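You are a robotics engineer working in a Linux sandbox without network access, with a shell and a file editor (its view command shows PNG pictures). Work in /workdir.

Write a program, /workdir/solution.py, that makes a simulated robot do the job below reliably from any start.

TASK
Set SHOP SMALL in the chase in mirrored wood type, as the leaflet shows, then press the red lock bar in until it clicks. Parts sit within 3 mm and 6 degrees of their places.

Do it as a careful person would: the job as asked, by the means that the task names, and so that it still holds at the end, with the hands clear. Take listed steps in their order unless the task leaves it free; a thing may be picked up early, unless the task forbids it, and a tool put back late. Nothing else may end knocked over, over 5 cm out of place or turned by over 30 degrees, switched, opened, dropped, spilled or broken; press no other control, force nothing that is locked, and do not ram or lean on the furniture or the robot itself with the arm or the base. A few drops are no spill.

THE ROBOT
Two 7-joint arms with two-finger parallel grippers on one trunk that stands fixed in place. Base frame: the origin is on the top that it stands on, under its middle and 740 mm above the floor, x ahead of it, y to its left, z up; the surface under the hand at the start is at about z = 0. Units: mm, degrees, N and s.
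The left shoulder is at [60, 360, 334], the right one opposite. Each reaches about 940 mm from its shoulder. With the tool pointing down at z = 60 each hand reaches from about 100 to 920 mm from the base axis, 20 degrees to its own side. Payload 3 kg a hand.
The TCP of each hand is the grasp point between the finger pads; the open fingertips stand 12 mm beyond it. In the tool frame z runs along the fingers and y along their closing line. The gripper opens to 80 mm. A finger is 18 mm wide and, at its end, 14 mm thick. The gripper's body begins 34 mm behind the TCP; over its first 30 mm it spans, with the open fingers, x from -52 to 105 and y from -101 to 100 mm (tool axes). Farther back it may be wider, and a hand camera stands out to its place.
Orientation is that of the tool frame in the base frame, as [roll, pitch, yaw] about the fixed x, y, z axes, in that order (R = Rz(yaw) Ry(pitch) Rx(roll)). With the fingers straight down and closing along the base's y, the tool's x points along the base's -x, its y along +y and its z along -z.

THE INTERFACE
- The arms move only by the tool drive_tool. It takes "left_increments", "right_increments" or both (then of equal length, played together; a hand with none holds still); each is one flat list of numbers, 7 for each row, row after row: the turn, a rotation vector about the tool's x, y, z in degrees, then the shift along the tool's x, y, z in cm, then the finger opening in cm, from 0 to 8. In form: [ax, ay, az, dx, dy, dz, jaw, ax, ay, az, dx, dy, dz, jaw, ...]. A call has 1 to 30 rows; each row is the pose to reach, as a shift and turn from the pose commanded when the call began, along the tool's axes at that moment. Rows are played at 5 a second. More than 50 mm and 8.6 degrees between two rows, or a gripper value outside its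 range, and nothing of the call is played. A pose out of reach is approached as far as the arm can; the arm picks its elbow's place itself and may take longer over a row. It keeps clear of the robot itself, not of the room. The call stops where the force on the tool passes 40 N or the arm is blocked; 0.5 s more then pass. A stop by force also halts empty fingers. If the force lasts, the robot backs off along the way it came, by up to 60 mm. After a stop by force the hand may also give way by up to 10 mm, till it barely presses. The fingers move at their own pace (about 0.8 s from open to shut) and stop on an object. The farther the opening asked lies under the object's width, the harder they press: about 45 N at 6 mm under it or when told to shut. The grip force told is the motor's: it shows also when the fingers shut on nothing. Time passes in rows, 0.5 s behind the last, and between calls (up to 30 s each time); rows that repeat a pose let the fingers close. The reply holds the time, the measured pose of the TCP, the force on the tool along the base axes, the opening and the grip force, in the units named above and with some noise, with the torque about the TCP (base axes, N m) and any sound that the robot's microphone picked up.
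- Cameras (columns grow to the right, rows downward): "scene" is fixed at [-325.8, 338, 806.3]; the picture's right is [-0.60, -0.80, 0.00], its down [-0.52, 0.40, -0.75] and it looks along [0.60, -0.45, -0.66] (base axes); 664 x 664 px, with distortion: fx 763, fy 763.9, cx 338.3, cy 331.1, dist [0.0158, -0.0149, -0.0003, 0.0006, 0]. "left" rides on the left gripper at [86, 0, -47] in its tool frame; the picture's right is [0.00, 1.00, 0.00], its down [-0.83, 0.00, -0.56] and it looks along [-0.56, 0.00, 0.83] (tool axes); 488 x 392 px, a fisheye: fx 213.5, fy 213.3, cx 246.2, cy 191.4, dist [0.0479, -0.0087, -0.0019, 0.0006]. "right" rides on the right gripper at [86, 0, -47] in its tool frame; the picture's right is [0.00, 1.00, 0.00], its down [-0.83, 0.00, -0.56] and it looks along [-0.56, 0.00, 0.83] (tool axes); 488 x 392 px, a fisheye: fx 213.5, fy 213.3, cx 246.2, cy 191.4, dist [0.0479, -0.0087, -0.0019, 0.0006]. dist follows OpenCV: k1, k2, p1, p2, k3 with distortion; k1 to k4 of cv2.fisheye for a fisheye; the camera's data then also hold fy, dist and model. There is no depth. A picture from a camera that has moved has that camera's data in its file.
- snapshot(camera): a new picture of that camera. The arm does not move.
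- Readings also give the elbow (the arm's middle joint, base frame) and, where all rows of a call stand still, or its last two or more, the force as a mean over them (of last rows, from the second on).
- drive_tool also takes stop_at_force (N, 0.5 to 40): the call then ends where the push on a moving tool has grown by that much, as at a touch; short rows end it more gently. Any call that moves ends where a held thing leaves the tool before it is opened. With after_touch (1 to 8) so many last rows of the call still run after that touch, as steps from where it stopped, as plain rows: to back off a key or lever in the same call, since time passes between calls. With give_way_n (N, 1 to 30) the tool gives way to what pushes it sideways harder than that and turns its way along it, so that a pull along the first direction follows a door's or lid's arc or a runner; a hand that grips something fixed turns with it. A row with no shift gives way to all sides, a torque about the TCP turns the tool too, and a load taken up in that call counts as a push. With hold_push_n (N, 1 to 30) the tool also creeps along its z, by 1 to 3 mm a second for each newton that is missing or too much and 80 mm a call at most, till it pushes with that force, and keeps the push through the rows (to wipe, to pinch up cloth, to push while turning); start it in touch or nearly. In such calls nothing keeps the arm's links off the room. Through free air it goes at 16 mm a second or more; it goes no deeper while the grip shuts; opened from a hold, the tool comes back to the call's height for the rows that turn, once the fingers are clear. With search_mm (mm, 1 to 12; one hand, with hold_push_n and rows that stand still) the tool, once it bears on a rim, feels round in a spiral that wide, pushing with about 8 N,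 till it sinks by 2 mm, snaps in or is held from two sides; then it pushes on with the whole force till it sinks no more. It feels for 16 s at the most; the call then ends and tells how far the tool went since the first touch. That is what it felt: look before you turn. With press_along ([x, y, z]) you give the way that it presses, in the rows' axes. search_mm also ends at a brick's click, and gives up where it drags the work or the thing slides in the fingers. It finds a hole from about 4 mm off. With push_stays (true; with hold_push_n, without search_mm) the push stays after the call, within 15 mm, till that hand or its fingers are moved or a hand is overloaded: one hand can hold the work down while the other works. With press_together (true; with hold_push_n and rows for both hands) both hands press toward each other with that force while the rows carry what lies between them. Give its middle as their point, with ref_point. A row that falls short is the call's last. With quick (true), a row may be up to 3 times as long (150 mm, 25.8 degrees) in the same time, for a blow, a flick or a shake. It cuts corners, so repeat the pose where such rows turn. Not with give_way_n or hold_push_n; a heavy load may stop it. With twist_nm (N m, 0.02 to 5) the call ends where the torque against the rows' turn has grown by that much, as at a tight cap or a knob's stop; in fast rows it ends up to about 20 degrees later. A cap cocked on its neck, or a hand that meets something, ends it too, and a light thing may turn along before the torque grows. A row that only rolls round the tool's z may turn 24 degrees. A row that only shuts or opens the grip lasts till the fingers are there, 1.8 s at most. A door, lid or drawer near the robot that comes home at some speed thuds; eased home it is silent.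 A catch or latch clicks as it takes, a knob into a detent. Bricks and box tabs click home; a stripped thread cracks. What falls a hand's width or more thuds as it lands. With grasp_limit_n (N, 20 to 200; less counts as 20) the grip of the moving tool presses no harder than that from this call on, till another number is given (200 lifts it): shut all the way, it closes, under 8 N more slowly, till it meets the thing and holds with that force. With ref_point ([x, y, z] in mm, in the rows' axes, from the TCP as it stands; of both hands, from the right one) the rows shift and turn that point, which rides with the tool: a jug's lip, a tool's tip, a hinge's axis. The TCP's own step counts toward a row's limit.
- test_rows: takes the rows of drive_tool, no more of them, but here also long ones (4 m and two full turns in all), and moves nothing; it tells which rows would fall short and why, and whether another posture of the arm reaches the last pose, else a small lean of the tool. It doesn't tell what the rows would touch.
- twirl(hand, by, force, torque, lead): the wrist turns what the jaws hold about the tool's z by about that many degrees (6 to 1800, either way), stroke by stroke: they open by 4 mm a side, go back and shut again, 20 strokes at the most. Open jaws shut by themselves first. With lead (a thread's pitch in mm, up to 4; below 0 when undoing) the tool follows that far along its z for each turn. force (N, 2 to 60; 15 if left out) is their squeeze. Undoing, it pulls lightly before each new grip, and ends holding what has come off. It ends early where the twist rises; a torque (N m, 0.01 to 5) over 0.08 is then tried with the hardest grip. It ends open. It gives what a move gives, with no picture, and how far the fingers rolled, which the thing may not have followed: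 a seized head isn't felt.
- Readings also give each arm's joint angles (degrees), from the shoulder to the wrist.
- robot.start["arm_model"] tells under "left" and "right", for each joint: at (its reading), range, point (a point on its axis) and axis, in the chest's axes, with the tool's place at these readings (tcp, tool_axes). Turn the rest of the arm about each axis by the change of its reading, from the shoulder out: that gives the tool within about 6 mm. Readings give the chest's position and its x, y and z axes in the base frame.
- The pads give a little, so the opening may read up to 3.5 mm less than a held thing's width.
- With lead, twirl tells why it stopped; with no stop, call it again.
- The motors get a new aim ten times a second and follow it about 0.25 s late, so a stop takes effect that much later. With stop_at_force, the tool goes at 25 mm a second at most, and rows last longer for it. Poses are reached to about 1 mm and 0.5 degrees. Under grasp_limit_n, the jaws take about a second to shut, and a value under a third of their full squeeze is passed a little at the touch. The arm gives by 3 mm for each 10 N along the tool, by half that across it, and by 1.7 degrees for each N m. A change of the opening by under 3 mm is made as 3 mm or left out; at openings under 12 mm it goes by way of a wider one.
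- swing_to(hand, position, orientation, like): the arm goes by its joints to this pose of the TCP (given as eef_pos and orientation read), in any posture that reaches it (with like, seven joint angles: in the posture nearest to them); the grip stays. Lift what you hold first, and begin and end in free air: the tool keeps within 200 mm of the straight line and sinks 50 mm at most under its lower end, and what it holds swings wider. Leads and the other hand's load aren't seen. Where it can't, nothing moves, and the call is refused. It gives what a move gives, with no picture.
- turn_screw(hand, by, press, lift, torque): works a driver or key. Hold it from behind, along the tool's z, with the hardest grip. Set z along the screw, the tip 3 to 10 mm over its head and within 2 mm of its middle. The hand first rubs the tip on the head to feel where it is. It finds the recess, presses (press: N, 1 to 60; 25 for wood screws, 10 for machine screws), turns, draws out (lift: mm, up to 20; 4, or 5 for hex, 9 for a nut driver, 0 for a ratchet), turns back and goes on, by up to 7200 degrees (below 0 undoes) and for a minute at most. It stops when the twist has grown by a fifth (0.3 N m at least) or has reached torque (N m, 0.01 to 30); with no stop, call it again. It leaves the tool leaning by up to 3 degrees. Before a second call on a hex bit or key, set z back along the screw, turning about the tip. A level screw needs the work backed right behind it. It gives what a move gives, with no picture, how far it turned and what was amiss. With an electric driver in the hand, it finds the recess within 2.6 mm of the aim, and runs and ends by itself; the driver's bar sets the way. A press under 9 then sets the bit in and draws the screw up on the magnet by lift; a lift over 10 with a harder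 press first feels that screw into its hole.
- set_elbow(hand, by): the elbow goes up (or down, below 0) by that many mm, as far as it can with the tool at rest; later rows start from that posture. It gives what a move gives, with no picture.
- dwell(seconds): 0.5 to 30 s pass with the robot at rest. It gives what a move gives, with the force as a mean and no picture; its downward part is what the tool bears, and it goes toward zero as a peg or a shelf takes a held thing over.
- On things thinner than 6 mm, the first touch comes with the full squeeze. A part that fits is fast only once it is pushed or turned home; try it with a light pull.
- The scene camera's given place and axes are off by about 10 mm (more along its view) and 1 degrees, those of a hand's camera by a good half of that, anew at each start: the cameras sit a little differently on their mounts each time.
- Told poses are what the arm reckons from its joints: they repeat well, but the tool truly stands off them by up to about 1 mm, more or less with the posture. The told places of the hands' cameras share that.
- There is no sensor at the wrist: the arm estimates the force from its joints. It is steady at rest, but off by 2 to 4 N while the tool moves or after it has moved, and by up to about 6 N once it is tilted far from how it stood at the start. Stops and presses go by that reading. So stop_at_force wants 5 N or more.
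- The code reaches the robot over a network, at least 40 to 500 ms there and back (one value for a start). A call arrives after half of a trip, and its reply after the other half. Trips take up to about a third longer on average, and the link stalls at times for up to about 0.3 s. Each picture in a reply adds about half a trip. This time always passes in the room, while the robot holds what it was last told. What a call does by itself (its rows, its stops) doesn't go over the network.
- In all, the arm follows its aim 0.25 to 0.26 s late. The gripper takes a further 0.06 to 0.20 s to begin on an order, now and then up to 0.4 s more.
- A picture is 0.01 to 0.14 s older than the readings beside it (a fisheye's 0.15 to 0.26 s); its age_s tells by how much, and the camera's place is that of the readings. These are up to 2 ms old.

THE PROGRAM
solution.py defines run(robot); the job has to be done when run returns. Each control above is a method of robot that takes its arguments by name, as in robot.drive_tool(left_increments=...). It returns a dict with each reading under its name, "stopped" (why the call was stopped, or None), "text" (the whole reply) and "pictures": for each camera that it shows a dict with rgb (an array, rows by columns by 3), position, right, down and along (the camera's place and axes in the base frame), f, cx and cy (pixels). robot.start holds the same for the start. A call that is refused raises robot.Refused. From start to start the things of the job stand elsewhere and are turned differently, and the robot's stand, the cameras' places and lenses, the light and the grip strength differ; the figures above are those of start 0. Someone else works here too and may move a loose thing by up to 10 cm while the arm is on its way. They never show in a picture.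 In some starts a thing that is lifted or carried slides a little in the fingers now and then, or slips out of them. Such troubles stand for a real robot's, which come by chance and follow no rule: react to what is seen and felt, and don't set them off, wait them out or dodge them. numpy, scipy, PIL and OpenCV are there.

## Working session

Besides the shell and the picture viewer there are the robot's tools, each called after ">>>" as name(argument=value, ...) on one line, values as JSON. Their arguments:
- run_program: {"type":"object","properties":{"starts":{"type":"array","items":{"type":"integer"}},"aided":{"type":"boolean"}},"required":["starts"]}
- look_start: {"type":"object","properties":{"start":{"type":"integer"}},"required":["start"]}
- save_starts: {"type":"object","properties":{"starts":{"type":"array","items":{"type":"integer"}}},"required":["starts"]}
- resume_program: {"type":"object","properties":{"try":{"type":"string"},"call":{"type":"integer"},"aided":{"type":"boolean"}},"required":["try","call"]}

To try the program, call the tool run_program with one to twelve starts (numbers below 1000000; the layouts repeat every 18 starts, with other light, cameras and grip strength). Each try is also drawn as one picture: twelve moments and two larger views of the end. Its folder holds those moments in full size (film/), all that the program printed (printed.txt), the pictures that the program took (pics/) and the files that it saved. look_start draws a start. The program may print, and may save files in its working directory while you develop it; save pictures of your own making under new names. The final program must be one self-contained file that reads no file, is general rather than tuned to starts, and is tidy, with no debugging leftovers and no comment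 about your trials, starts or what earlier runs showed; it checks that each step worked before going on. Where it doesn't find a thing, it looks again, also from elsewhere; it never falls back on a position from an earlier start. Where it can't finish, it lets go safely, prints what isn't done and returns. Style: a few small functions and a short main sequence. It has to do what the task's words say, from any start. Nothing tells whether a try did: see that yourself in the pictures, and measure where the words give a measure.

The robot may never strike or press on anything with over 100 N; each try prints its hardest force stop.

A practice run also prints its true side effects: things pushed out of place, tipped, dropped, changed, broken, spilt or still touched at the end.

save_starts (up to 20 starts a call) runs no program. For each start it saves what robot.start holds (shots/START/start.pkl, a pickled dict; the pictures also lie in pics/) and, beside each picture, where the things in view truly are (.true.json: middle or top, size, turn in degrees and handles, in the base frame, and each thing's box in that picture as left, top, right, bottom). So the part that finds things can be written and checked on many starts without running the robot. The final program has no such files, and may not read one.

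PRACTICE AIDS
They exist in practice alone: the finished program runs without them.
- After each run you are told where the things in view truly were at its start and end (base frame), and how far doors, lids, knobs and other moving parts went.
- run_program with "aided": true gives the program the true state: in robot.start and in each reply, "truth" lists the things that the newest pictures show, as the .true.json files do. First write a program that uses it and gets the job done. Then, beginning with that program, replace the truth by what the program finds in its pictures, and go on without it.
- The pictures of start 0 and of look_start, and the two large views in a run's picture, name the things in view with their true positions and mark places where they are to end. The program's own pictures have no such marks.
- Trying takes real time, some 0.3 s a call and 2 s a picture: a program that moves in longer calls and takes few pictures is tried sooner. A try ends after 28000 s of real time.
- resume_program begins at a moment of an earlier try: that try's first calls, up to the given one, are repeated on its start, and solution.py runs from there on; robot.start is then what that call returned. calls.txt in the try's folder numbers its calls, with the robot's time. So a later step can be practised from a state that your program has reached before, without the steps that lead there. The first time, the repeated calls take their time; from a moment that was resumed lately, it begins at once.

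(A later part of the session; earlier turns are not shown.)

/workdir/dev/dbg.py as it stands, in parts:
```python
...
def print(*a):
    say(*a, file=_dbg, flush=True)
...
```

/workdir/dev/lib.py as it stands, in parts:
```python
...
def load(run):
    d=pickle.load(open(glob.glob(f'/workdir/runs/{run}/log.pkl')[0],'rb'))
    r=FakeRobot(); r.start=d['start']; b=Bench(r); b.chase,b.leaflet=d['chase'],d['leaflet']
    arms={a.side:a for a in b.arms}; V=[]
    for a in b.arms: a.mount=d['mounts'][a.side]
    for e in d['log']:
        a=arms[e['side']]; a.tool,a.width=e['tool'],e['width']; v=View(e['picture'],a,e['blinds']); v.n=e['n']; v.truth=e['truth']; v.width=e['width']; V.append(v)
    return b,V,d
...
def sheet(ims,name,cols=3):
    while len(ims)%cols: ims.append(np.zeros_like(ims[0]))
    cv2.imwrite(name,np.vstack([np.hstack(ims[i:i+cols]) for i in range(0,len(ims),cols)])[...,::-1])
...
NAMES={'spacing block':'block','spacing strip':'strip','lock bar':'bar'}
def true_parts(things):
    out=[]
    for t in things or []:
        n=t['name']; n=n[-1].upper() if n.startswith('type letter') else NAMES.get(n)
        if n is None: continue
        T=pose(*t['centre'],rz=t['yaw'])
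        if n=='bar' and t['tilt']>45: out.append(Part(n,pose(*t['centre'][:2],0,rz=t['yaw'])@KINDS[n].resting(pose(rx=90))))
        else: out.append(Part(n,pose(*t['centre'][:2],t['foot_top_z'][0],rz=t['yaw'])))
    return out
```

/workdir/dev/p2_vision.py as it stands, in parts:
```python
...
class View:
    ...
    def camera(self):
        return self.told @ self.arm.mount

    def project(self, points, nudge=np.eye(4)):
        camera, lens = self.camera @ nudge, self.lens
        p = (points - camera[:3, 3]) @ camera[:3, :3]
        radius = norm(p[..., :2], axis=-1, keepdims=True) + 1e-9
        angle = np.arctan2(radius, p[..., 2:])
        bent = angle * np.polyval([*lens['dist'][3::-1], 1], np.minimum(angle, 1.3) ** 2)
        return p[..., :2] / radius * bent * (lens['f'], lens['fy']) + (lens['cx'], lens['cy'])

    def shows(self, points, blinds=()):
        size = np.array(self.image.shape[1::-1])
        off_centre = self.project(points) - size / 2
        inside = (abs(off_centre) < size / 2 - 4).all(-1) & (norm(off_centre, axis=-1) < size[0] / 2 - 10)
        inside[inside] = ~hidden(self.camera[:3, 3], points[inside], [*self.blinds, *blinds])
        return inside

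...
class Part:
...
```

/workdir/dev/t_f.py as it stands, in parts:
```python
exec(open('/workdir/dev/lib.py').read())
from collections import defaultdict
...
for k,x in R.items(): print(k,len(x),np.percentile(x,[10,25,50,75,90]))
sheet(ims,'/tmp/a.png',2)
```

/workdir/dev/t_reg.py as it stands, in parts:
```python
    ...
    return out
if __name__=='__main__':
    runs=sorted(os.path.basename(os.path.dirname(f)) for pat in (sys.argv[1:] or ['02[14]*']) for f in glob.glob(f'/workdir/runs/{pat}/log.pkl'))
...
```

```bash
cd /workdir/dev; cat > t_drops.py <<'E'
exec(open('/workdir/dev/lib.py').read())
def tname(t): return t['name'][-1].upper() if t['name'].startswith('type letter') else NAMES.get(t['name'])
def cases(pat='027*'):
    for f in sorted(glob.glob(f'/workdir/runs/{pat}/drops.pkl')):
        run=f.split('/')[-2]; b,V,d=load(run); seen=[]
        for D in pickle.load(open(f,'rb')):
            W=[V[i] for i in D['views']]
            if not W: continue
            known=[Part(n,T) for n,T in D['known']]
            ts=[t for v in W for t in v.truth or [] if tname(t)==D['name'] and all(norm(p.middle-t['centre'])>6 for p in known) and all(norm(np.subtract(s,t['centre']))>3 for s in seen)]
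            t=min(ts,key=lambda t:norm(np.subtract(t['centre'][:2],D['spot'][:2])),default=None)
            yield run,b,D,W,known,t
            if t: seen.append(t['centre'])
if __name__=='__main__':
    ims=[]
    for run,b,D,W,known,t in cases():
        print(len(ims),run[4:],D['name'],len(W),t and (t['centre'],t['yaw'],t['tilt'],'moved %.0f'%norm(np.subtract(t['centre'][:2],D['spot'][:2]))))
        P=np.array([t['centre'] if t else D['spot']*(1,1,0)],float); v=min(W,key=lambda v:norm(v.camera[:3,3]-P)+1000*(not v.shows(P)[0]))
        c=v.project(P)[0].astype(int); h=70; x0,y0=np.clip(c-h,0,(488-2*h,392-2*h)); im=v.lens['rgb'][y0:y0+2*h,x0:x0+2*h].copy()
        cv2.putText(im,'%d %s'%(len(ims),D['name']),(2,12),0,.45,(255,255,255),1); ims.append(im)
    sheet(ims,'/tmp/a.png',8)
E
python t_drops.py
```

```text
0 start1 O 4 ([235.0, -84.0, 12.0], -165.0, 0, 'moved 61')
1 start1 L 4 ([241.0, -6.0, 12.0], 37.0, 180, 'moved 85')
2 start1 strip 4 ([325.0, -166.0, 21.0], -110.0, 90, 'moved 37')
3 start1 L 4 ([376.0, -61.0, 16.0], -69.0, 90, 'moved 19')
4 start1 A 4 ([402.0, 9.0, 18.0], 130.0, 154, 'moved 69')
5 start1 bar 4 ([247.0, -167.0, 10.0], -86.0, 90, 'moved 23')
6 start13 S 4 ([365.0, -274.0, 12.0], -125.0, 0, 'moved 49')
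7 start13 strip 4 ([323.0, -62.0, 18.0], -94.0, 90, 'moved 23')
8 start13 M 4 ([310.0, 34.0, 18.0], -47.0, 90, 'moved 29')
9 start13 L 4 ([290.0, -141.0, 21.0], -117.0, 90, 'moved 75')
10 start13 L 4 ([227.0, -154.0, 15.0], 136.0, 169, 'moved 44')
11 start13 bar 4 ([244.0, -122.0, 24.0], 155.0, 85, 'moved 18')
12 start17 L 4 ([485.0, -67.0, 12.0], 6.0, 0, 'moved 126')
13 start17 L 4 ([164.0, -15.0, 10.0], -96.0, 90, 'moved 81')
14 start17 S 4 ([258.0, -171.0, 15.0], -140.0, 9, 'moved 29')
15 start17 bar 4 ([115.0, -64.0, 10.0], -84.0, 90, 'moved 257')
16 start17 P 4 ([210.0, -12.0, 12.0], -142.0, 0, 'moved 56')
17 start17 A 4 ([311.0, -19.0, 22.0], -83.0, 90, 'moved 23')
18 start7 bar 4 ([208.0, -89.0, 18.0], 102.0, 0, 'moved 237')
19 start7 L 4 ([347.0, -37.0, 18.0], 89.0, 0, 'moved 40')
20 start7 M 4 ([276.0, -26.0, 16.0], -151.0, 169, 'moved 58')
21 start7 O 4 ([384.0, 194.0, 12.0], -38.0, 0, 'moved 89')
22 start7 S 4 ([347.0, 58.0, 25.0], 146.0, 21, 'moved 26')
23 start8 S 4 ([308.0, 71.0, 12.0], -117.0, 90, 'moved 86')
24 start8 bar 4 ([386.0, -143.0, 37.0], 71.0, 109, 'moved 52')
25 start9 P 4 ([317.0, -61.0, 18.0], 8.0, 180, 'moved 74')
26 start9 bar 4 ([419.0, -67.0, 23.0], 33.0, 116, 'moved 46')
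27 start9 A 4 ([79.0, 133.0, 12.0], 180.0, 0, 'moved 186')
28 start9 block 4 ([316.0, 0.0, 26.0], -93.0, 90, 'moved 23')
29 start9 S 4 ([381.0, 104.0, 12.0], 61.0, 180, 'moved 74')
```

View /tmp/a.png

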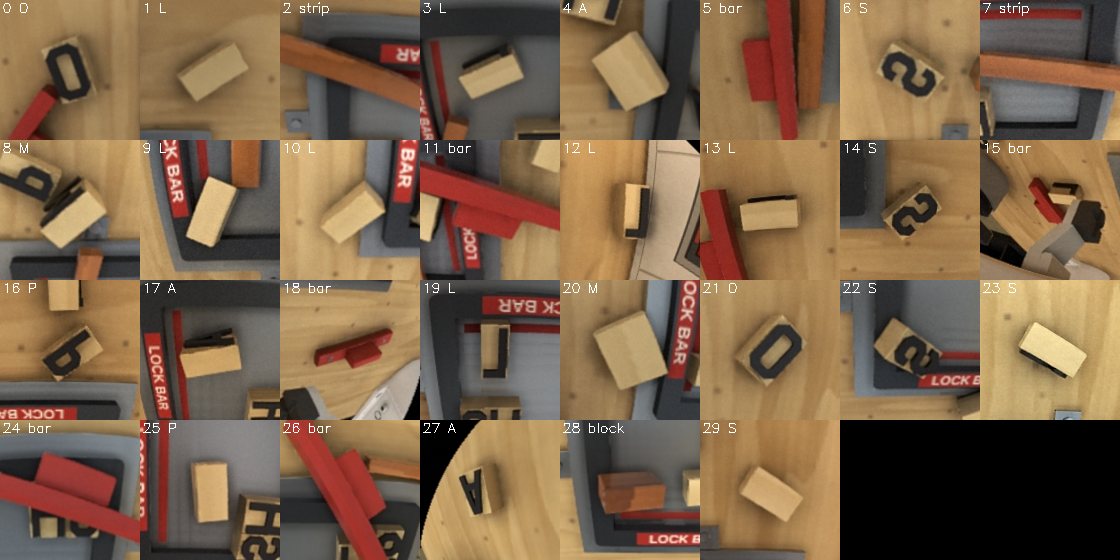

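```bash
cd /workdir/dev; wc -l *.py; cat p1_geometry.py
```

```text
    31 base.py
    38 dbg.py
    28 e1.py
    38 e2.py
    50 e3.py
     4 ed.py
    71 fitchase.py
    21 glyphs.py
    30 kin0.py
    44 lib.py
   245 old_p4.py
   193 old_p5.py
   220 p1_geometry.py
   288 p2_vision.py
   190 p3_arm.py
   274 p4_job.py
   232 p5_main.py
    10 t_a.py
    14 t_b.py
    11 t_bar.py
     8 t_bar2.py
    31 t_bar3.py
    11 t_c.py
    12 t_cal.py
     6 t_calls.py
    16 t_close.py
     5 t_d.py
    21 t_drops.py
    10 t_e.py
    19 t_f.py
    15 t_glyph.py
    15 t_held.py
    27 t_held2.py
    47 t_mock.py
    14 t_plan.py
    28 t_reg.py
    12 t_s2.py
    27 t_vis.py
     8 t_why.py
    23 vis0.py
     7 x_bar.py
    37 x_drop.py
     9 x_job.py
    27 x_probe.py
     3 x_survey.py
    24 x_swing.py
  2494 total
"""Set SHOP SMALL in the chase in mirrored wood type and press the lock bar home.

The hand cameras find the chase, the leaflet and the parts by fitting their outlines.
Each part is gripped from above, measured against the chase while it hangs over it, lowered
with room to spare and slid home. A part that can't be gripped that way is first laid out anew.
Units are mm, degrees and N; poses are 4 x 4 matrices in the base frame.
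"""
import itertools
from dataclasses import dataclass, replace
from functools import cache

import cv2
import numpy as np
from numpy.linalg import inv, norm
from scipy.optimize import least_squares
from scipy.sparse.csgraph import dijkstra
from scipy.spatial.transform import Rotation


class Setback(Exception):
    """A step didn't work; looking and trying again may help."""


# ------------------------------------------------------------------ geometry

def pose(x=0, y=0, z=0, rx=0, ry=0, rz=0):
    """A shift and a rotation vector as a matrix."""
    return frame((x, y, z), Rotation.from_rotvec([rx, ry, rz], degrees=True))


def frame(place, rotation):
    T = np.eye(4)
    T[:3, :3], T[:3, 3] = rotation.as_matrix(), place
    return T


def offset(T):
    """The shift and the rotation vector of a pose."""
    return np.r_[T[:3, 3], Rotation.from_matrix(T[:3, :3]).as_rotvec(degrees=True)]


def apart(A, B):
    """Distance and angle between two poses."""
    step = offset(inv(A) @ B)
    return norm(step[:3]), norm(step[3:])


def near(A, B, mm=15, degrees=10):
    shift, turn = apart(A, B)
    return shift < mm and turn < degrees


def heading(T):
    return np.degrees(np.arctan2(T[1, 0], T[0, 0]))


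def carried(T, points):
    return points @ np.swapaxes(T[..., :3, :3], -1, -2) + T[..., None, :3, 3]


def unit(v):
    return v / (norm(v, axis=-1, keepdims=True) + 1e-9)


def box(low, high, within=np.eye(4)):
    return within @ pose(*np.add(low, high) / 2), np.subtract(high, low) / 2


def placed(T, boxes, margin=0):
    return [(T @ middle, half + margin) for middle, half in boxes]


def outline(boxes, spacing):
    """Points on the faces of boxes."""
    points = []
    for middle, half in boxes:
        steps = [np.linspace(-1, 1, int(np.ceil(2 * h / spacing)) + 1) for h in half]
        grid = np.array(list(itertools.product(*steps)))
        points.append(carried(middle, grid[abs(grid).max(1) == 1] * half))
    return np.vstack(points)


def distance(points, boxes):
    """Signed distance from each point to the nearest box."""
    least = np.full(points.shape[:-1], np.inf)
    for middle, half in boxes:
        d = abs((points - middle[:3, 3]) @ middle[:3, :3]) - half
        least = np.minimum(least, norm(np.maximum(d, 0), axis=-1) + np.minimum(d.max(-1), 0))
    return least


def hidden(eye, points, boxes):
    """Whether a box stands between the eye and each point."""
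    hit = np.zeros(points.shape[:-1], bool)
    for middle, half in boxes:
        start, ray = (eye - middle[:3, 3]) @ middle[:3, :3], (points - eye) @ middle[:3, :3] + 1e-9
        a, b = (-half - start) / ray, (half - start) / ray
        enter, leave = np.minimum(a, b).max(-1), np.maximum(a, b).min(-1)
        hit |= (enter < leave) & (leave > 0) & (enter < 0.99)
    return hit


# ------------------------------------------------------------------ the things of the job

# Colour weights that are high on a thing and low around it, in a picture where the bench is (1, 1, 1).
DARK, RED, WHITE, WOOD = (-0.5, -0.5, 0), (1, -1, 0), (0, 0, 0.6), (1, 0, -0.6)


def rectangle(x, y, middle=0):
    return [(-x, middle - y), (x, middle - y), (x, middle + y), (-x, middle + y)]


def edges(colour, layers, spacing=2):
    """Samples along the edges of a solid that is given as (height, polygon) layers.

    A row holds a point, the normals of the two faces that meet there, and the colour weights.
    """
    rings = np.array([[(x, y, z) for x, y in polygon] for z, polygon in layers], float)
    ahead = np.roll(rings, -1, axis=1)
    sides = unit(np.cross((ahead - rings)[:-1], rings[1:] - rings[:-1]))
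    cap = np.tile([0, 0, 1.0], (1, rings.shape[1], 1))
    faces = np.concatenate([-cap, sides, cap])
    lines = [(rings, ahead, faces[:-1], faces[1:]), (rings[:-1], rings[1:], np.roll(sides, 1, axis=1), sides)]
    rows = []
    for group in lines:
        for a, b, one, other in zip(*(g.reshape(-1, 3) for g in group)):
            count = int(norm(b - a) / spacing)
            rows += [[*(a + (b - a) * (i + 1) / count), *one, *other, *colour] for i in range(count - 1)]
    return np.array(rows)


def prism(polygon, bottom, top):
    return [(bottom, polygon), (top, polygon)]


def cloud(solids, spacing):
    """Points that fill solids; a polygon that lies inside another is a hole."""
    points = []
    for z in np.arange(0.5, max(s[-1][0] for s in solids), max(spacing, 1.5)):
        sheet = np.zeros((401, 401), np.uint8)
        polygons = [np.int32(np.array(s[-1][1]) / spacing * 16 + 3200) for s in solids if s[0][0] <= z <= s[-1][0]]
        cv2.fillPoly(sheet, polygons, 1, shift=4)
        y, x = np.nonzero(sheet)
        points.append(np.column_stack([(x - 200) * spacing, (y - 200) * spacing, np.full(len(x), z)]))
    return np.vstack(points)


class Kind:
    """What a part looks like and how it is held. Its frame is at the middle of its foot, z up."""

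    def __init__(self, colour, solids, boxes, either_way, grip, holds):
        self.colour, self.boxes, self.either_way = colour, boxes, either_way
        self.edges = np.vstack([edges(DARK if colour == 'black' else RED, s) for s in solids])
        self.cloud = cloud(solids, 1.0 if colour == 'black' else 1.5)
        self.skin = outline(boxes, 22)
        self.size = np.ptp(self.skin, axis=0)
        self.grip = grip      # TCP height and width, for setting it in the chase
        self.holds = holds    # point, closing axis and width, for laying it out anew

    def resting(self, turn):
        """Its pose on the bench at the origin, turned in this way."""
        skin = carried(turn, self.skin)
        return pose(*-(skin.min(0) + skin.max(0))[:2] / 2, -skin[:, 2].min()) @ turn


def letter(width, either_way, *strokes):
    return Kind('black', [prism(s, 19.7, 23) for s in strokes], [box((-width / 2, -21, 0), (width / 2, 21, 23))],
                either_way, (23.5, 42), [((0, 0, 11), 1, 42), ((0, 0, 11), 0, width)])


def spacer(x, y, grip, holds):
    return Kind('brown', [prism(rectangle(x, y), 0, 17)], [box((-x, -y, 0), (x, y, 18))], True, grip, holds)


def twice(half):
    """A polygon from its half, by a half turn."""
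    return half + [(-x, -y) for x, y in half]


def mirrored(half):
    """A polygon from its right half."""
    return half + [(-x, y) for x, y in reversed(half) if x]


KINDS = {
    'S': letter(24, True, twice([(-5, -19), (5, -19), (10.5, -13.5), (10.5, -7.5), (4.5, -7.5), (4.5, -13),
                                 (-4.5, -13), (-4.5, -3), (5, -3), (10.5, 2.5), (10.5, 13.5)])),
    'H': letter(28, True, twice([(-12.5, -19), (-6.5, -19), (-6.5, -3), (6.5, -3), (6.5, -19), (12.5, -19)])),
    'O': letter(26, True, twice([(-6, -19), (6, -19), (11.5, -13.5), (11.5, 13.5)]), rectangle(5.5, 13)[::-1]),
    'P': letter(22, False, [(3.5, -19), (9.5, -19), (9.5, 19), (-4, 19), (-9.5, 13.5), (-9.5, 1), (-4, -4.5),
                            (3.5, -4.5)], rectangle(3.5, 5.75, 7.25)[::-1]),
    'M': letter(35, False, mirrored([(0, -9.5), (10, 7), (10, -19), (16, -19), (16, 19), (9.5, 19), (0, 3)])),
    'A': letter(31, False, mirrored([(5, -9), (7.8, -19), (14, -19), (4.8, 19)]), [(-3, -3), (0, 9), (3, -3)]),
    'L': letter(20, False, [(-8.5, -19), (8.5, -19), (8.5, 19), (2.5, 19), (2.5, -13), (-8.5, -13)]),
    'block': spacer(15, 21, (23.5, 42), [((0, 0, 9), 1, 42), ((0, 0, 9), 0, 30)]),
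    'strip': spacer(65, 5, (19, 10), [((x, 0, 9), 1, 10) for x in (0, -45, 45)]),
    'bar': Kind('red', [[(0.2, rectangle(63, 6.7)), (6, rectangle(65.2, 9.7)), (14.7, rectangle(65.2, 9.7))],
                        prism(rectangle(24.5, 5.4), 14.7, 35.7)],
                [box((-63, -8, 0), (63, 8, 7)), box((-65, -10, 7), (65, 10, 15)), box((-25, -6, 15), (25, 6, 36))],
                True, (37.5, 12), [((0, 0, 28), 0, 50), ((-48, 0, 7.5), 2, 15), ((48, 0, 7.5), 2, 15)]),
}

# The chase's frame is on the bench under the middle of its opening, y away from the lock bar.
BED, RIM, HALF_WIDTH, HALF_DEPTH = 6.0, 16.0, 65.6, 57.6
OUTSIDE, OPENING, LABEL = rectangle(83.6, 75.6), rectangle(HALF_WIDTH, HALF_DEPTH), rectangle(45.1, 6.7, -66.5)
CHASE_EDGES = np.vstack([edges(DARK, prism(OUTSIDE, BED, RIM), 6), edges(DARK, prism(OPENING[::-1], BED, RIM), 6),
                         edges(RED, prism(LABEL, RIM, RIM + 0.1), 4),
                         edges(RED, prism(rectangle(59.9, 3.7, -47.2), BED, BED + 0.1), 4)])
CHASE_CLOUD = cloud([prism(p, RIM - 4, RIM) for p in (OUTSIDE, OPENING, LABEL)], 3.0)
CHASE_WALLS = [box((-84, y, 0), (84, y + 18.4, RIM)) for y in (-76, HALF_DEPTH)] + \
              [box((x, -76, 0), (x + 18.4, 76, RIM)) for x in (-84, HALF_WIDTH)]
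CHASE_PLATE = [box((-100, -93, 0), (100, 93, BED)), box((-120, -12, 0), (120, 12, BED))]

# The leaflet's frame is under the middle of its lower edge, y away from the reader.
SHEET = pose(rx=63)
LEAFLET_EDGES = edges(WHITE, prism(rectangle(210, 148.5, 148.5), -0.1, 0), 12)
LEAFLET_BOXES = [box((-210, 0, -6), (210, 297, 0), SHEET), box((-210, 0, 0), (210, 193, 4)),
                 box((-160, 100, 0), (160, 193, 200))]
```

```bash
cd /workdir/dev; cat p2_vision.py
```

```text
# ------------------------------------------------------------------ seeing

class View:
    """A hand camera's picture, scaled so that the bench's colour is (1, 1, 1)."""

    def __init__(self, picture, arm, blinds):
        rgb = picture['rgb'].astype(np.float32)
        pixels = rgb[:int(0.7 * len(rgb))].reshape(-1, 3)
        red, green, blue = pixels.T
        wood = (red > 50) & (blue < 0.72 * red) & (green > 0.62 * red) & (green < 0.95 * red)
        self.image = rgb / np.median(pixels[wood] if wood.any() else pixels + 1, axis=0)
        axes = np.column_stack([picture['right'], picture['down'], picture['along']])
        self.told = frame(picture['position'], Rotation.from_matrix(axes))
        self.lens, self.arm, self.tool = picture, arm, arm.tool
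        self.blinds = placed(arm.tool, fingers(arm.width) + PALM[:1], 1.5) + blinds

    @property
    def camera(self):
        return self.told @ self.arm.mount

    def project(self, points, nudge=np.eye(4)):
        camera, lens = self.camera @ nudge, self.lens
        p = (points - camera[:3, 3]) @ camera[:3, :3]
        radius = norm(p[..., :2], axis=-1, keepdims=True) + 1e-9
        angle = np.arctan2(radius, p[..., 2:])
        bent = angle * np.polyval([*lens['dist'][3::-1], 1], np.minimum(angle, 1.3) ** 2)
        return p[..., :2] / radius * bent * (lens['f'], lens['fy']) + (lens['cx'], lens['cy'])

    def shows(self, points, blinds=()):
        size = np.array(self.image.shape[1::-1])
        off_centre = self.project(points) - size / 2
        inside = (abs(off_centre) < size / 2 - 4).all(-1) & (norm(off_centre, axis=-1) < size[0] / 2 - 10)
        inside[inside] = ~hidden(self.camera[:3, 3], points[inside], [*self.blinds, *blinds])
        return inside

    def colours(self, pixels):
        return cv2.remap(self.image, pixels.astype(np.float32), None, cv2.INTER_CUBIC)


def find_edges(view, model, T, span, blinds):
    """Match the model's silhouette with the picture, searching span pixels to each side.

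    Returns the model points in view, the pixels found (NaN where none) and the outward directions.
    """
    points = carried(T, model[:, :3])
    one, other = model[:, 3:6] @ T[:3, :3].T, model[:, 6:9] @ T[:3, :3].T
    to_eye = unit(view.camera[:3, 3] - points)
    facing = np.array([(one * to_eye).sum(1), (other * to_eye).sum(1)])
    use = (facing.max(0) > 0.25) & (facing.min(0) < 0) & view.shows(points, blinds)
    if not use.any():
        return np.zeros((0, 3)), np.zeros((0, 2)), np.zeros((0, 2))
    points, one, other, model = points[use], one[use], other[use], model[use]
    pixels = view.project(points)
    out = unit(view.project(points + np.cross(one, other)) - pixels)[:, ::-1] * (1, -1)
    out *= np.sign(((view.project(points + one + other) - pixels) * out).sum(1))[:, None]
    steps = np.arange(-span - 1, span + 1.1, 0.5)
    profile = (view.colours(pixels[:, None] + out[:, None] * steps[:, None]) * model[:, None, 9:]).sum(2)
    fall, steps = profile[:, :-4] - profile[:, 4:], steps[2:-2]
    best = (fall * (1 - 0.4 * (steps / span) ** 2)).argmax(1).clip(1, len(steps) - 2)
    before, peak, after = (fall[np.arange(len(fall)), best + i] for i in (-1, 0, 1))
    shift = steps[best] + 0.25 * (before - after) / np.minimum(before - 2 * peak + after, -1e-6)
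    shift[(peak < 0.04) | (abs(shift - steps[best]) > 0.75)] = np.nan
    return model[:, :3], pixels + out * shift[:, None], out


def fit(model, views, T, leeway, spans=(5, 3, 2, 2), blinds=(), pivot=None):
    """Refine a pose by its outline; return it and the share of the outline that the pictures bear out.

    leeway tells how far it may plausibly be off along and about the axes of pivot (its own if none).
    """
    pivot = T if pivot is None else pivot
    prior, change = np.diag(1 / np.square(leeway)), np.zeros(6)

    def posed(x):
        return pivot @ pose(*x) @ inv(pivot) @ T

    def misfit(x):
        return np.concatenate([((view.project(carried(posed(x), points)) - pixels) * out).sum(1)
                               for view, (points, pixels, out) in zip(views, matches)])

    for span in spans:
        matches = [find_edges(view, model, posed(change), span, blinds) for view in views]
        error = misfit(change)
        found = np.isfinite(error)
        if found.sum() < 10:
            return T, 0.0
        slope = np.column_stack([(misfit(change + 0.01 * e) - error)[found] / 0.01 for e in np.eye(6)])
        step = np.zeros(6)
        for _ in range(6):
            weighted = slope.T / (1 + ((error[found] + slope @ step) / (0.2 * span)) ** 2) / (0.4 * span) ** 2
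            step = -np.linalg.solve(weighted @ slope + prior, weighted @ error[found] + prior @ change)
        change += step
    return posed(change), np.mean(abs(np.nan_to_num(misfit(change), nan=99)) < 0.4 * spans[-1])


def best_fit(fits):
    return max(fits, key=lambda f: f[1], default=(None, 0))


def ramp(value, low, high):
    return np.clip((value - low) / (high - low), 0, 1)


def shades(view, points):
    """How much a grid of points looks like each of the things, from 0 to 1."""
    red, green, blue = np.moveaxis(view.colours(view.project(points)), -1, 0)
    redness = (red - 1.2 * green + 0.2 * blue) / (abs(red + green) + 0.1)
    reddish = ramp(redness, 0.05, 0.15)
    neutral = ramp(blue - 0.85 * red + norm(points - view.camera[:3, 3], axis=-1) / 1500, 0.1, 0.18)  # hue blurs with range
    return {'black': np.maximum(ramp(red, 0.65, 0.25) * neutral, ramp(red, 0.25, 0.15)) * (1 - reddish),
            'brown': reddish, 'red': reddish, 'bright red': ramp(redness, 0.3, 0.38),
            'white': ramp(np.minimum(blue, 2.5 * red), 1.1, 1.4),
            'bench': (abs(redness) < 0.07) & (abs(blue - green) < 0.25 * green) & (green > 0.4)}


class Plan:
    """A view as it lies on a level plane, seen from above."""

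    def __init__(self, view, height, scale, reach, blinds=()):
        self.eye, self.scale = view.camera[:3, 3], scale
        steps = np.arange(-reach, reach, scale)
        x, y = np.meshgrid(self.eye[0] + steps, self.eye[1] + steps)
        self.points = np.dstack([x, y, np.full(x.shape, height)])
        coarse = view.shows(self.eye + (self.points[::3, ::3] - self.eye) / (1 - height / self.eye[2]), blinds)
        self.seen = np.kron(coarse, np.ones((3, 3), bool))[:len(x), :len(x)]
        self.shades = {name: shade * self.seen for name, shade in shades(view, self.points).items()}

    def blobs(self, colour, least, most, on_bench=0.0):
        """The patches of a colour whose area is in a range and that are wholly in view, as masks."""
        count, labels, stats, _ = cv2.connectedComponentsWithStats(np.uint8(self.shades[colour] > 0.5))
        for i in range(1, count):
            if least < stats[i, cv2.CC_STAT_AREA] * self.scale ** 2 < most:
                mask = cv2.dilate(np.uint8(labels == i), np.ones((5, 5))) > 0
                around = cv2.dilate(np.uint8(mask), np.ones((13, 13))) > mask
                if self.seen[mask].mean() > 0.97 and self.shades['bench'][around].mean() >= on_bench:
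                    yield mask

    def match(self, colour, mask, points, turns):
        """Of several poses of a cloud, the one that looks most like a blob: the likeness and its pose there."""
        spots, weights = self.points[mask], self.shades[colour][mask]
        middle = weights @ spots / weights.sum()
        slant = (self.eye - middle)[:2] / (self.eye - middle)[2]
        turned = carried(turns, points)
        flat = turned[..., :2] - (turned[..., 2:] - middle[2]) * slant
        centres = flat.mean(1)
        cells = np.rint((flat - centres[:, None] + (middle - spots[0])[:2]) / self.scale).astype(int)
        own = np.rint((spots - spots[0])[:, :2] / self.scale).astype(int)
        low = min(cells.min(), own.min())
        sheets = np.zeros((len(turns), *[max(cells.max(), own.max()) - low + 1] * 2), bool)
        sheets[np.arange(len(turns))[:, None], cells[..., 0] - low, cells[..., 1] - low] = True
        likeness = sheets[:, own[:, 0] - low, own[:, 1] - low] @ weights / np.sqrt(sheets.sum((1, 2))) / norm(weights)
        best = likeness.argmax()
        return likeness[best], pose(*(middle[:2] - centres[best])) @ turns[best]


def headings(step, whole=360):
    return np.array([pose(rz=a) for a in np.arange(0, whole, step)])


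def fit_chase(view, T):
    """The chase's pose as a view shows it, from a rough guess, and its support."""
    return best_fit(fit(CHASE_EDGES, [view], T @ pose(x, y), (10, 10, 15, 1, 1, 4), (9, 7, 5, 3, 2, 2))
                    for x in (-13, 0, 13) for y in (-13, 0, 13))


def find_chase(views):
    """The chase's rough pose, from the view that shows it best; None if none does."""
    matches = []
    for view in views:
        plan = Plan(view, RIM, 4.0, 520)
        matches += [(*plan.match('black', mask, CHASE_CLOUD, headings(4, 180)), view)
                    for mask in plan.blobs('black', 5000, 16000)]
    likeness, T, view = max(matches, key=lambda m: m[0], default=(0, None, None))
    T, support = best_fit(fit_chase(view, T @ pose(rz=turn)) for turn in (0, 180) if likeness > 0.6)
    return pose(*T[:2, 3], rz=heading(T)) if support > 0.6 else None


def calibrate(arm, views, chase):
    """Work out how an arm's camera sits from how its views show the chase; return the chase's pose."""
    points = CHASE_EDGES[::15, :3]
    fits = [(view, *fit_chase(view, chase)) for view in views if view.shows(carried(chase, points)).mean() > 0.7]
    seen = [(view, view.project(carried(T, points))) for view, T, support in fits if support > 0.6]
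    if len(seen) < 3:
        raise Setback(f"the {arm.side} camera can't be checked against the chase")

    def misfit(x):
        moved = carried(chase @ pose(x[0], x[1], rz=x[2]), points)
        return np.concatenate([x[3:] / (6, 6, 12, 0.7, 0.7, 0.7),
                               *[(view.project(moved, pose(*x[3:])) - pixels).ravel() for view, pixels in seen]])

    x = least_squares(misfit, np.zeros(9), loss='soft_l1').x
    arm.mount = arm.mount @ pose(*x[3:])
    return chase @ pose(x[0], x[1], rz=x[2])


def lower_edge(view):
    """Where in a view there is most likely a straight edge as long as the leaflet's, white behind it."""
    plan = Plan(view, 0, 5.0, 700)
    shade = np.float32(2 * plan.shades['white'] - plan.seen)
    x, y = np.meshgrid(*[np.arange(-250, 251, 5.0)] * 2)
    matches = []
    for turn in headings(3):
        along, back = x * turn[0, 0] + y * turn[1, 0], x * turn[0, 1] + y * turn[1, 1]
        sheet = (abs(along) < 210) & (back > 0) & (back < 15)
        around = (abs(along) < 245) & (back > -20) & (back < 15) & ~sheet
        score = cv2.filter2D(shade, -1, sheet / sheet.sum() - around / around.sum())
        score[(plan.points - plan.eye) @ turn[:3, 1] < 0] = 0
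        matches.append((score.max(), pose(*plan.points.reshape(-1, 3)[score.argmax()]) @ turn))
    return max(matches, key=lambda m: m[0])[1]


def fit_leaflet(views, T):
    """The leaflet's pose, from a guess, and by how many points the views bear it out."""
    sheet, support = fit(LEAFLET_EDGES, views, T @ SHEET, (10, 10, 0.1, 0.1, 0.1, 3), (12, 8, 6, 5), pivot=T)
    return sheet @ inv(SHEET), (support - 0.35) * sum(v.shows(carried(sheet, LEAFLET_EDGES[:, :3])).sum() for v in views)


def find_leaflet(views):
    """The leaflet's pose; None if the views don't agree on one."""
    T, points = best_fit(fit_leaflet(views, lower_edge(view)) for view in views)
    return T if points > 15 else None


@dataclass(eq=False)
class Part:
    name: str
    pose: np.ndarray
    doubt: float = 0      # about from how far it was seen; more if seen aslant or in part
    support: float = 1    # how much of its outline was seen

    @property
    def kind(self):
        return KINDS[self.name]

    @property
    def middle(self):
        return (self.pose @ (0, 0, self.kind.size[2] / 2, 1))[:3]

    def boxes(self, margin=0):
        return placed(self.pose, self.kind.boxes, margin)

    def edges(self, view):
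        """Its edges, but for those of the bar that a view shows against the bar itself."""
        edges, eye = self.kind.edges, view.camera[:3, 3]
        beside = carried(self.pose, edges[:, :3] + 1.5 * (edges[:, 3:6] + edges[:, 6:9]))
        return edges[~hidden(eye, 2 * beside - eye, self.boxes() if self.name == 'bar' else [])]


def rests(kind):
    """The ways in which a part may lie on the bench, each at all headings."""
    upright = headings(7.5, 180 if kind.either_way else 360)
    return [upright] if kind.colour == 'black' else [upright, headings(7.5) @ kind.resting(pose(rx=90))]


def refit(part, view, blinds, leeway=(5, 5, 0.1, 0.3, 0.3, 8)):
    """A part as a view shows it, starting from where it is thought to be."""
    pivot = pose(*part.middle, rz=heading(part.pose))
    if part.name == 'bar':
        leeway = np.maximum(leeway, (0, 0, 0, 4, 0, 0))    # it rocks on its side
    T, support = fit(part.edges(view), [view], part.pose, leeway, blinds=blinds, pivot=pivot)
    T = pose(z=carried(part.pose, part.kind.skin)[:, 2].min() - carried(T, part.kind.skin)[:, 2].min()) @ T
    points = carried(T, part.kind.cloud[::7])
    shown = view.shows(points, blinds)
    filled = shades(view, points[None])[part.kind.colour][0] @ shown / max(1, shown.sum())
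    support, sight = support * ramp(filled, 0.2, 0.45), view.camera[:3, 3] - part.middle
    return Part(part.name, T, sight @ sight / sight[2] + 400 * (1 - support) + 1000 * (1 - shown.mean()), support)


def find_parts(view, blinds):
    """The loose parts in a view."""
    plan = Plan(view, 20, 1.5, min(520, 1.7 * view.camera[2, 3]), blinds)
    blobs = [('black', mask) for mask in plan.blobs('black', 120, 1300, 0.2)]
    blobs += [('red' if plan.shades['bright red'][mask].mean() > 0.15 else 'brown', mask)
              for mask in plan.blobs('brown', 600, 7000, 0.2)]
    parts = []
    for colour, mask in blobs:
        guesses = [(*plan.match(colour, mask, kind.cloud, turns), name)
                   for name, kind in KINDS.items() if kind.colour == colour for turns in rests(kind)]
        best = max(likeness for likeness, _, _ in guesses)
        fits = [(likeness, refit(Part(name, T), view, blinds)) for likeness, T, name in guesses
                if likeness > max(0.72, best - 0.07)]
        if fits:
            part = max(fits, key=lambda f: f[0] + 0.3 * f[1].support)[1]
            if part.support > 0.45:
                parts.append(part)
    return parts
```

```bash
cd /workdir/dev; cat p3_arm.py
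```

```text
# ------------------------------------------------------------------ the arms

DOWN = pose(ry=180)
LIFT = 40    # how far a hand hovers above where it grips or lets go
PARK = np.array([-45.0, -35, 0, 125, 0, 90, -45])    # joint angles with the hand up and out to the side
TUCKED = (-65, 0, 165, 0, 80)    # the middle joints' angles with the hand drawn in, to pass the camera mast
PALM = [box((-24, -101, -100), (24, 101, -34)), box((-52, -45, -85), (-24, 45, -42)),
        box((24, -18, -85), (105, 18, -55)), box((66, -18, -55), (92, 18, -34))]
PALM_POINTS = outline(placed(np.eye(4), PALM, 3), 35)
MAST = [box((-48, -48, 0), (48, 48, 100)), box((-112, -30, 95), (78, 30, 128)),
        box((-25, -25, 0), (25, 25, 900), pose(z=110, ry=-18))]


def fingers(opening):
    """Tips and shanks, in the tool frame."""
    inner = opening / 2
    finger = [box((-9, inner, -9), (9, inner + 14.5, 12)), box((-11, inner, -36), (11, inner + 26, -9))]
    return finger + placed(pose(rz=180), finger)


@cache
def hand_points(opening):
    return np.vstack([PALM_POINTS, outline(fingers(opening)[::2], 9.5), outline(fingers(opening)[1::2], 30)])


def raised(T, by=LIFT):
    return pose(z=by) @ T


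class Arm:
    def __init__(self, robot, side):
        self.robot, self.side, self.out = robot, side, 1 if side == 'left' else -1
        model, chest = robot.start['arm_model'][side], robot.start['chest position']
        self.zero, self.axes, self.pivots = np.array(model['at']), unit(np.array(model['axis'])), np.add(model['point'], chest)
        self.low, self.high = (np.array(model['range']) + (4, -4)).T
        self.zero_tool = frame(np.add(model['tcp'], chest), Rotation.from_matrix(np.transpose(model['tool_axes'])))
        self.shoulder = self.pivots[0]
        self.base = placed(pose(*self.shoulder[:2]), [box((-155, -95, 0), (72, 95, 20)), box((-135, -70, 0), (62, 70, 140)),
                                                      box((-58, -58, 0), (58, 58, 390))])
        self.posts = [box((x, y, 0), (x, y, 90)) for x, y, _ in (self.shoulder, self.shoulder * (1, -1, 1))]
        self.mount = np.eye(4)    # how the camera truly sits, against its told place
        self.jaw, self.parked, self.clicked = 80, False, False
        self.note(robot.start)

    def note(self, reply):
        self.tool = frame(reply[f'{self.side}_eef_pos'],
                          Rotation.from_euler('xyz', reply[f'{self.side}_orientation'], degrees=True))
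        self.joints = np.array(reply[f'{self.side}_joint angles'])
        self.width = reply[f'{self.side}_grip_width']
        self.clicked |= any(sound in str(reply.get('heard')) for sound in ('snap', 'click'))
        return reply

    def drive(self, poses=(), jaw=None, step=25, rest=0, **options):
        """Go in straight lines through poses, at most step mm a row, and rest there for some rows."""
        self.jaw = self.jaw if jaw is None else jaw
        path = [self.tool]
        for target in poses:
            start, way = path[-1], offset(inv(path[-1]) @ target)
            count = int(max(norm(way[:3]) / step, norm(way[3:]) / min(step, 8))) + 1
            path += [start @ pose(*way * (i + 1) / count) for i in range(count)]
        path = path[1:] + path[-1:] * rest
        for first in range(0, len(path), 30):
            rows = [offset(inv(self.tool) @ T) for T in path[first:first + 30]]
            flat = [float(v) for row in rows for v in (*row[3:], *row[:3] / 10, self.jaw / 10)]
            reply = self.note(self.robot.drive_tool(**{f'{self.side}_increments': flat}, **options))
            if reply['stopped']:
                return reply
        if apart(self.tool, path[-1])[0] > 8:
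            raise Setback(f"the {self.side} hand fell short")
        return reply

    def swing(self, joints, stride):
        """Go to a posture on a straight line of the joints, in legs so short that the arm keeps to it."""
        self.parked = False
        count = int(abs((joints - self.joints) * (1, 1, 1, 1, 1, 1, 0.4)).max() / stride) + 1
        for stop in np.linspace(self.joints, joints, count + 1)[1:]:
            way = self.chain(np.linspace(self.joints, stop, 8))[0][1:]
            turn = Rotation.from_matrix(way[-1, :3, :3]).as_euler('xyz', degrees=True)
            try:
                reply = self.note(self.robot.swing_to(hand=self.side, position=way[-1, :3, 3].tolist(),
                                                      orientation=turn.tolist(), like=stop.tolist()))
            except self.robot.Refused:
                reply = self.drive(way)
            if reply['stopped'] or not near(self.tool, way[-1], 5):
                raise Setback(f"the {self.side} arm didn't arrive: {reply['stopped']}")

    def chain(self, joints):
        """For postures: the tool's poses, and the points and axes of the joints."""
        T, pivots, axes = np.eye(4)[None].repeat(len(joints), 0), [], []
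        for angles, pivot, axis in zip((joints - self.zero).T, self.pivots, self.axes):
            pivots.append(T[:, :3, :3] @ pivot + T[:, :3, 3])
            axes.append(T[:, :3, :3] @ axis)
            link = np.eye(4)[None].repeat(len(joints), 0)
            link[:, :3, :3] = Rotation.from_rotvec(np.outer(angles, axis), degrees=True).as_matrix()
            link[:, :3, 3] = pivot - link[:, :3, :3] @ pivot
            T = T @ link
        return T @ self.zero_tool, np.stack(pivots, 1), np.stack(axes, 1)

    def solve(self, targets, joints, rounds=25):
        """Postures for tool poses, each from a first guess, and whether they reach."""
        step = np.zeros_like(joints)
        for _ in range(rounds):
            tools, pivots, axes = self.chain(joints)
            turn = Rotation.from_matrix(targets[:, :3, :3] @ tools[:, :3, :3].swapaxes(1, 2)).as_rotvec()
            error = np.hstack([targets[:, :3, 3] - tools[:, :3, 3], 200 * turn])
            stuck = ((joints <= self.low) & (step <= 0)) | ((joints >= self.high) & (step >= 0))
            ease = np.where(stuck, 0.02, (1, 1, 0.4, 1, 1, 1, 1))
            J = np.concatenate([np.cross(axes, tools[:, None, :3, 3] - pivots), 200 * axes], 2) * ease[..., None]
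            step = np.degrees(J @ np.linalg.solve(J.swapaxes(1, 2) @ J + 30 * np.eye(6), error[..., None]))[..., 0] * ease
            joints = np.clip(joints + step / np.maximum(1, abs(step).max(1, keepdims=True) / 25), self.low, self.high)
        return joints, norm(error, axis=1) < 0.5

    def links(self, joints):
        """For postures: the tool's poses, and balls that cover the arm from the upper arm on, with their radii."""
        tools, pivots, axes = self.chain(joints)
        elbow, wrist, flange, back = pivots[:, 3], pivots[:, 4], pivots[:, 6], -tools[:, :3, 2]
        balls = [0.4 * pivots[:, 0] + 0.6 * elbow, elbow, (2 * elbow + wrist) / 3, (elbow + 2 * wrist) / 3,
                 wrist + 55 * axes[:, 5], wrist - 55 * axes[:, 5], flange + 107 * back, flange + 30 * back]
        return tools, np.stack(balls, 1), np.array([80, 100, 70, 75, 62, 62, 58, 58])

    def boxes(self, joints):
        """The room that this arm takes up in a posture."""
        tools, balls, radii = self.links(joints[None])
        shoulder = box((-58, -130, -75), (58, 130, 60), pose(*self.shoulder, rz=-self.out * joints[0]))
        return [*self.base, shoulder, *placed(tools[0], PALM + fingers(80)),
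                *[box(ball - 0.9 * r, ball + 0.9 * r) for ball, r in zip(balls[0], radii)]]

    def clearance(self, joints, points, tall, low=()):
        """For postures: the least gap to tall and low obstacles. The points ride with the tool."""
        tools, balls, radii = self.links(joints)
        return np.min([distance(carried(tools, points), [*tall, *low, *placed(np.eye(4), self.base, 8)]).min(1),
                       distance(carried(tools, PALM_POINTS), self.posts).min(1) - 105,    # the robot's own rule
                       (distance(balls, [*tall, *low[:1]]) - radii).min(1),
                       (distance(balls[:, 4:], self.base) - radii[4:]).min(1)], axis=0)

    def postures(self, targets, tall, lift=LIFT):
        """For tool poses: the easiest posture a lift above each, from which it is reached, and its cost (inf if none)."""
        shapes = np.array([(*shape, roll) for roll in (-135, 45) for shape in
                           [(0, 20, 0, 130, 0, 30), (-30, 15, 10, 163, -115, 0), (30, 15, -10, 163, 115, 0)]], float)
        targets = np.repeat(targets, len(shapes), axis=0)
        guesses = np.resize(shapes, (len(targets), 7))
        reach = targets[:, :2, 3] - self.shoulder[:2]
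        guesses[:, 0] -= self.out * np.degrees(np.arctan2(reach[:, 1], reach[:, 0]))
        lower, reached = self.solve(targets, guesses)
        upper, hovers = self.solve(raised(targets, lift), lower, 8)
        good = reached & hovers & (abs(upper - lower).max(1) < 30) & (abs(lower[:, 2]) < 80) & (lower[:, 3] > 35)
        cost = np.where(good, 0, np.inf)
        for joints in (lower[good], upper[good]) if good.any() else ():
            gap = self.clearance(joints, PALM_POINTS, tall)
            slack = np.minimum(joints - self.low, self.high - joints)
            cost[good] += (np.where(gap > 0, np.exp(-abs(gap) / 8), np.inf) + np.exp(-slack / 5).sum(1)
                           + (joints[:, 2] / 70) ** 2 + (joints[:, 4] / 120) ** 2 + np.exp((35 - joints[:, 3]) / 12))
        best = cost.reshape(-1, len(shapes)).argmin(1) + np.arange(0, len(cost), len(shapes))
        return upper[best], cost[best]

    def detour(self, start, goal, clearance):
        """The postures to swing through on a short and low way to a goal posture; None if none is clear."""
        allowed = min(2, *clearance(np.array([start, goal])) - 1)
        asides = [(0, 0, 25), (0, 0, 60), (0, 0, 140), (0, 0, 280), *[(x, y, 40) for x, y in rectangle(80, 80)], (-170, 0, 60)]
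        guesses = np.repeat(np.linspace(start, goal, 5), len(asides), axis=0)
        targets = self.chain(guesses)[0]
        targets[:, :3, 3] += np.tile(asides, (5, 1))
        stops = self.solve(targets, guesses, 15)[0]
        stops = np.vstack([start, goal, stops[clearance(stops) > 2]])
        costs = norm(stops[:, None] - stops, axis=2) + 15 + 0.3 * self.chain(stops)[0][:, 2, 3]
        clear = {}
        while len(clear) < 400:
            before, path = dijkstra(costs, indices=0, return_predecessors=True)[1], [1]
            if before[1] < 0:
                break
            while path[0]:
                path.insert(0, before[path[0]])
            for a, b in set(zip(path, path[1:])) - set(clear):
                steps = np.linspace(stops[a], stops[b], int(abs(stops[a] - stops[b]).max() / 3) + 3)
                clear[a, b] = clearance(steps).min() >= allowed
                costs[a, b] *= clear[a, b]
            if all(clear[leg] for leg in zip(path, path[1:])):
                return list(stops[path[1:]])
        return None

    def route(self, start, goal, points, tall, low):
        """The postures to swing through on a clear way, if need be with the hand drawn in."""
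        for stops in ([start, goal], [start, *[np.r_[end[0], TUCKED, end[6]] for end in (start, goal)], goal]):
            ways = [self.detour(a, b, lambda joints: self.clearance(joints, points, tall, low))
                    for a, b in zip(stops, stops[1:])]
            if None not in ways:
                return sum(ways, [])
        raise Setback(f'the {self.side} arm finds no clear way')
```

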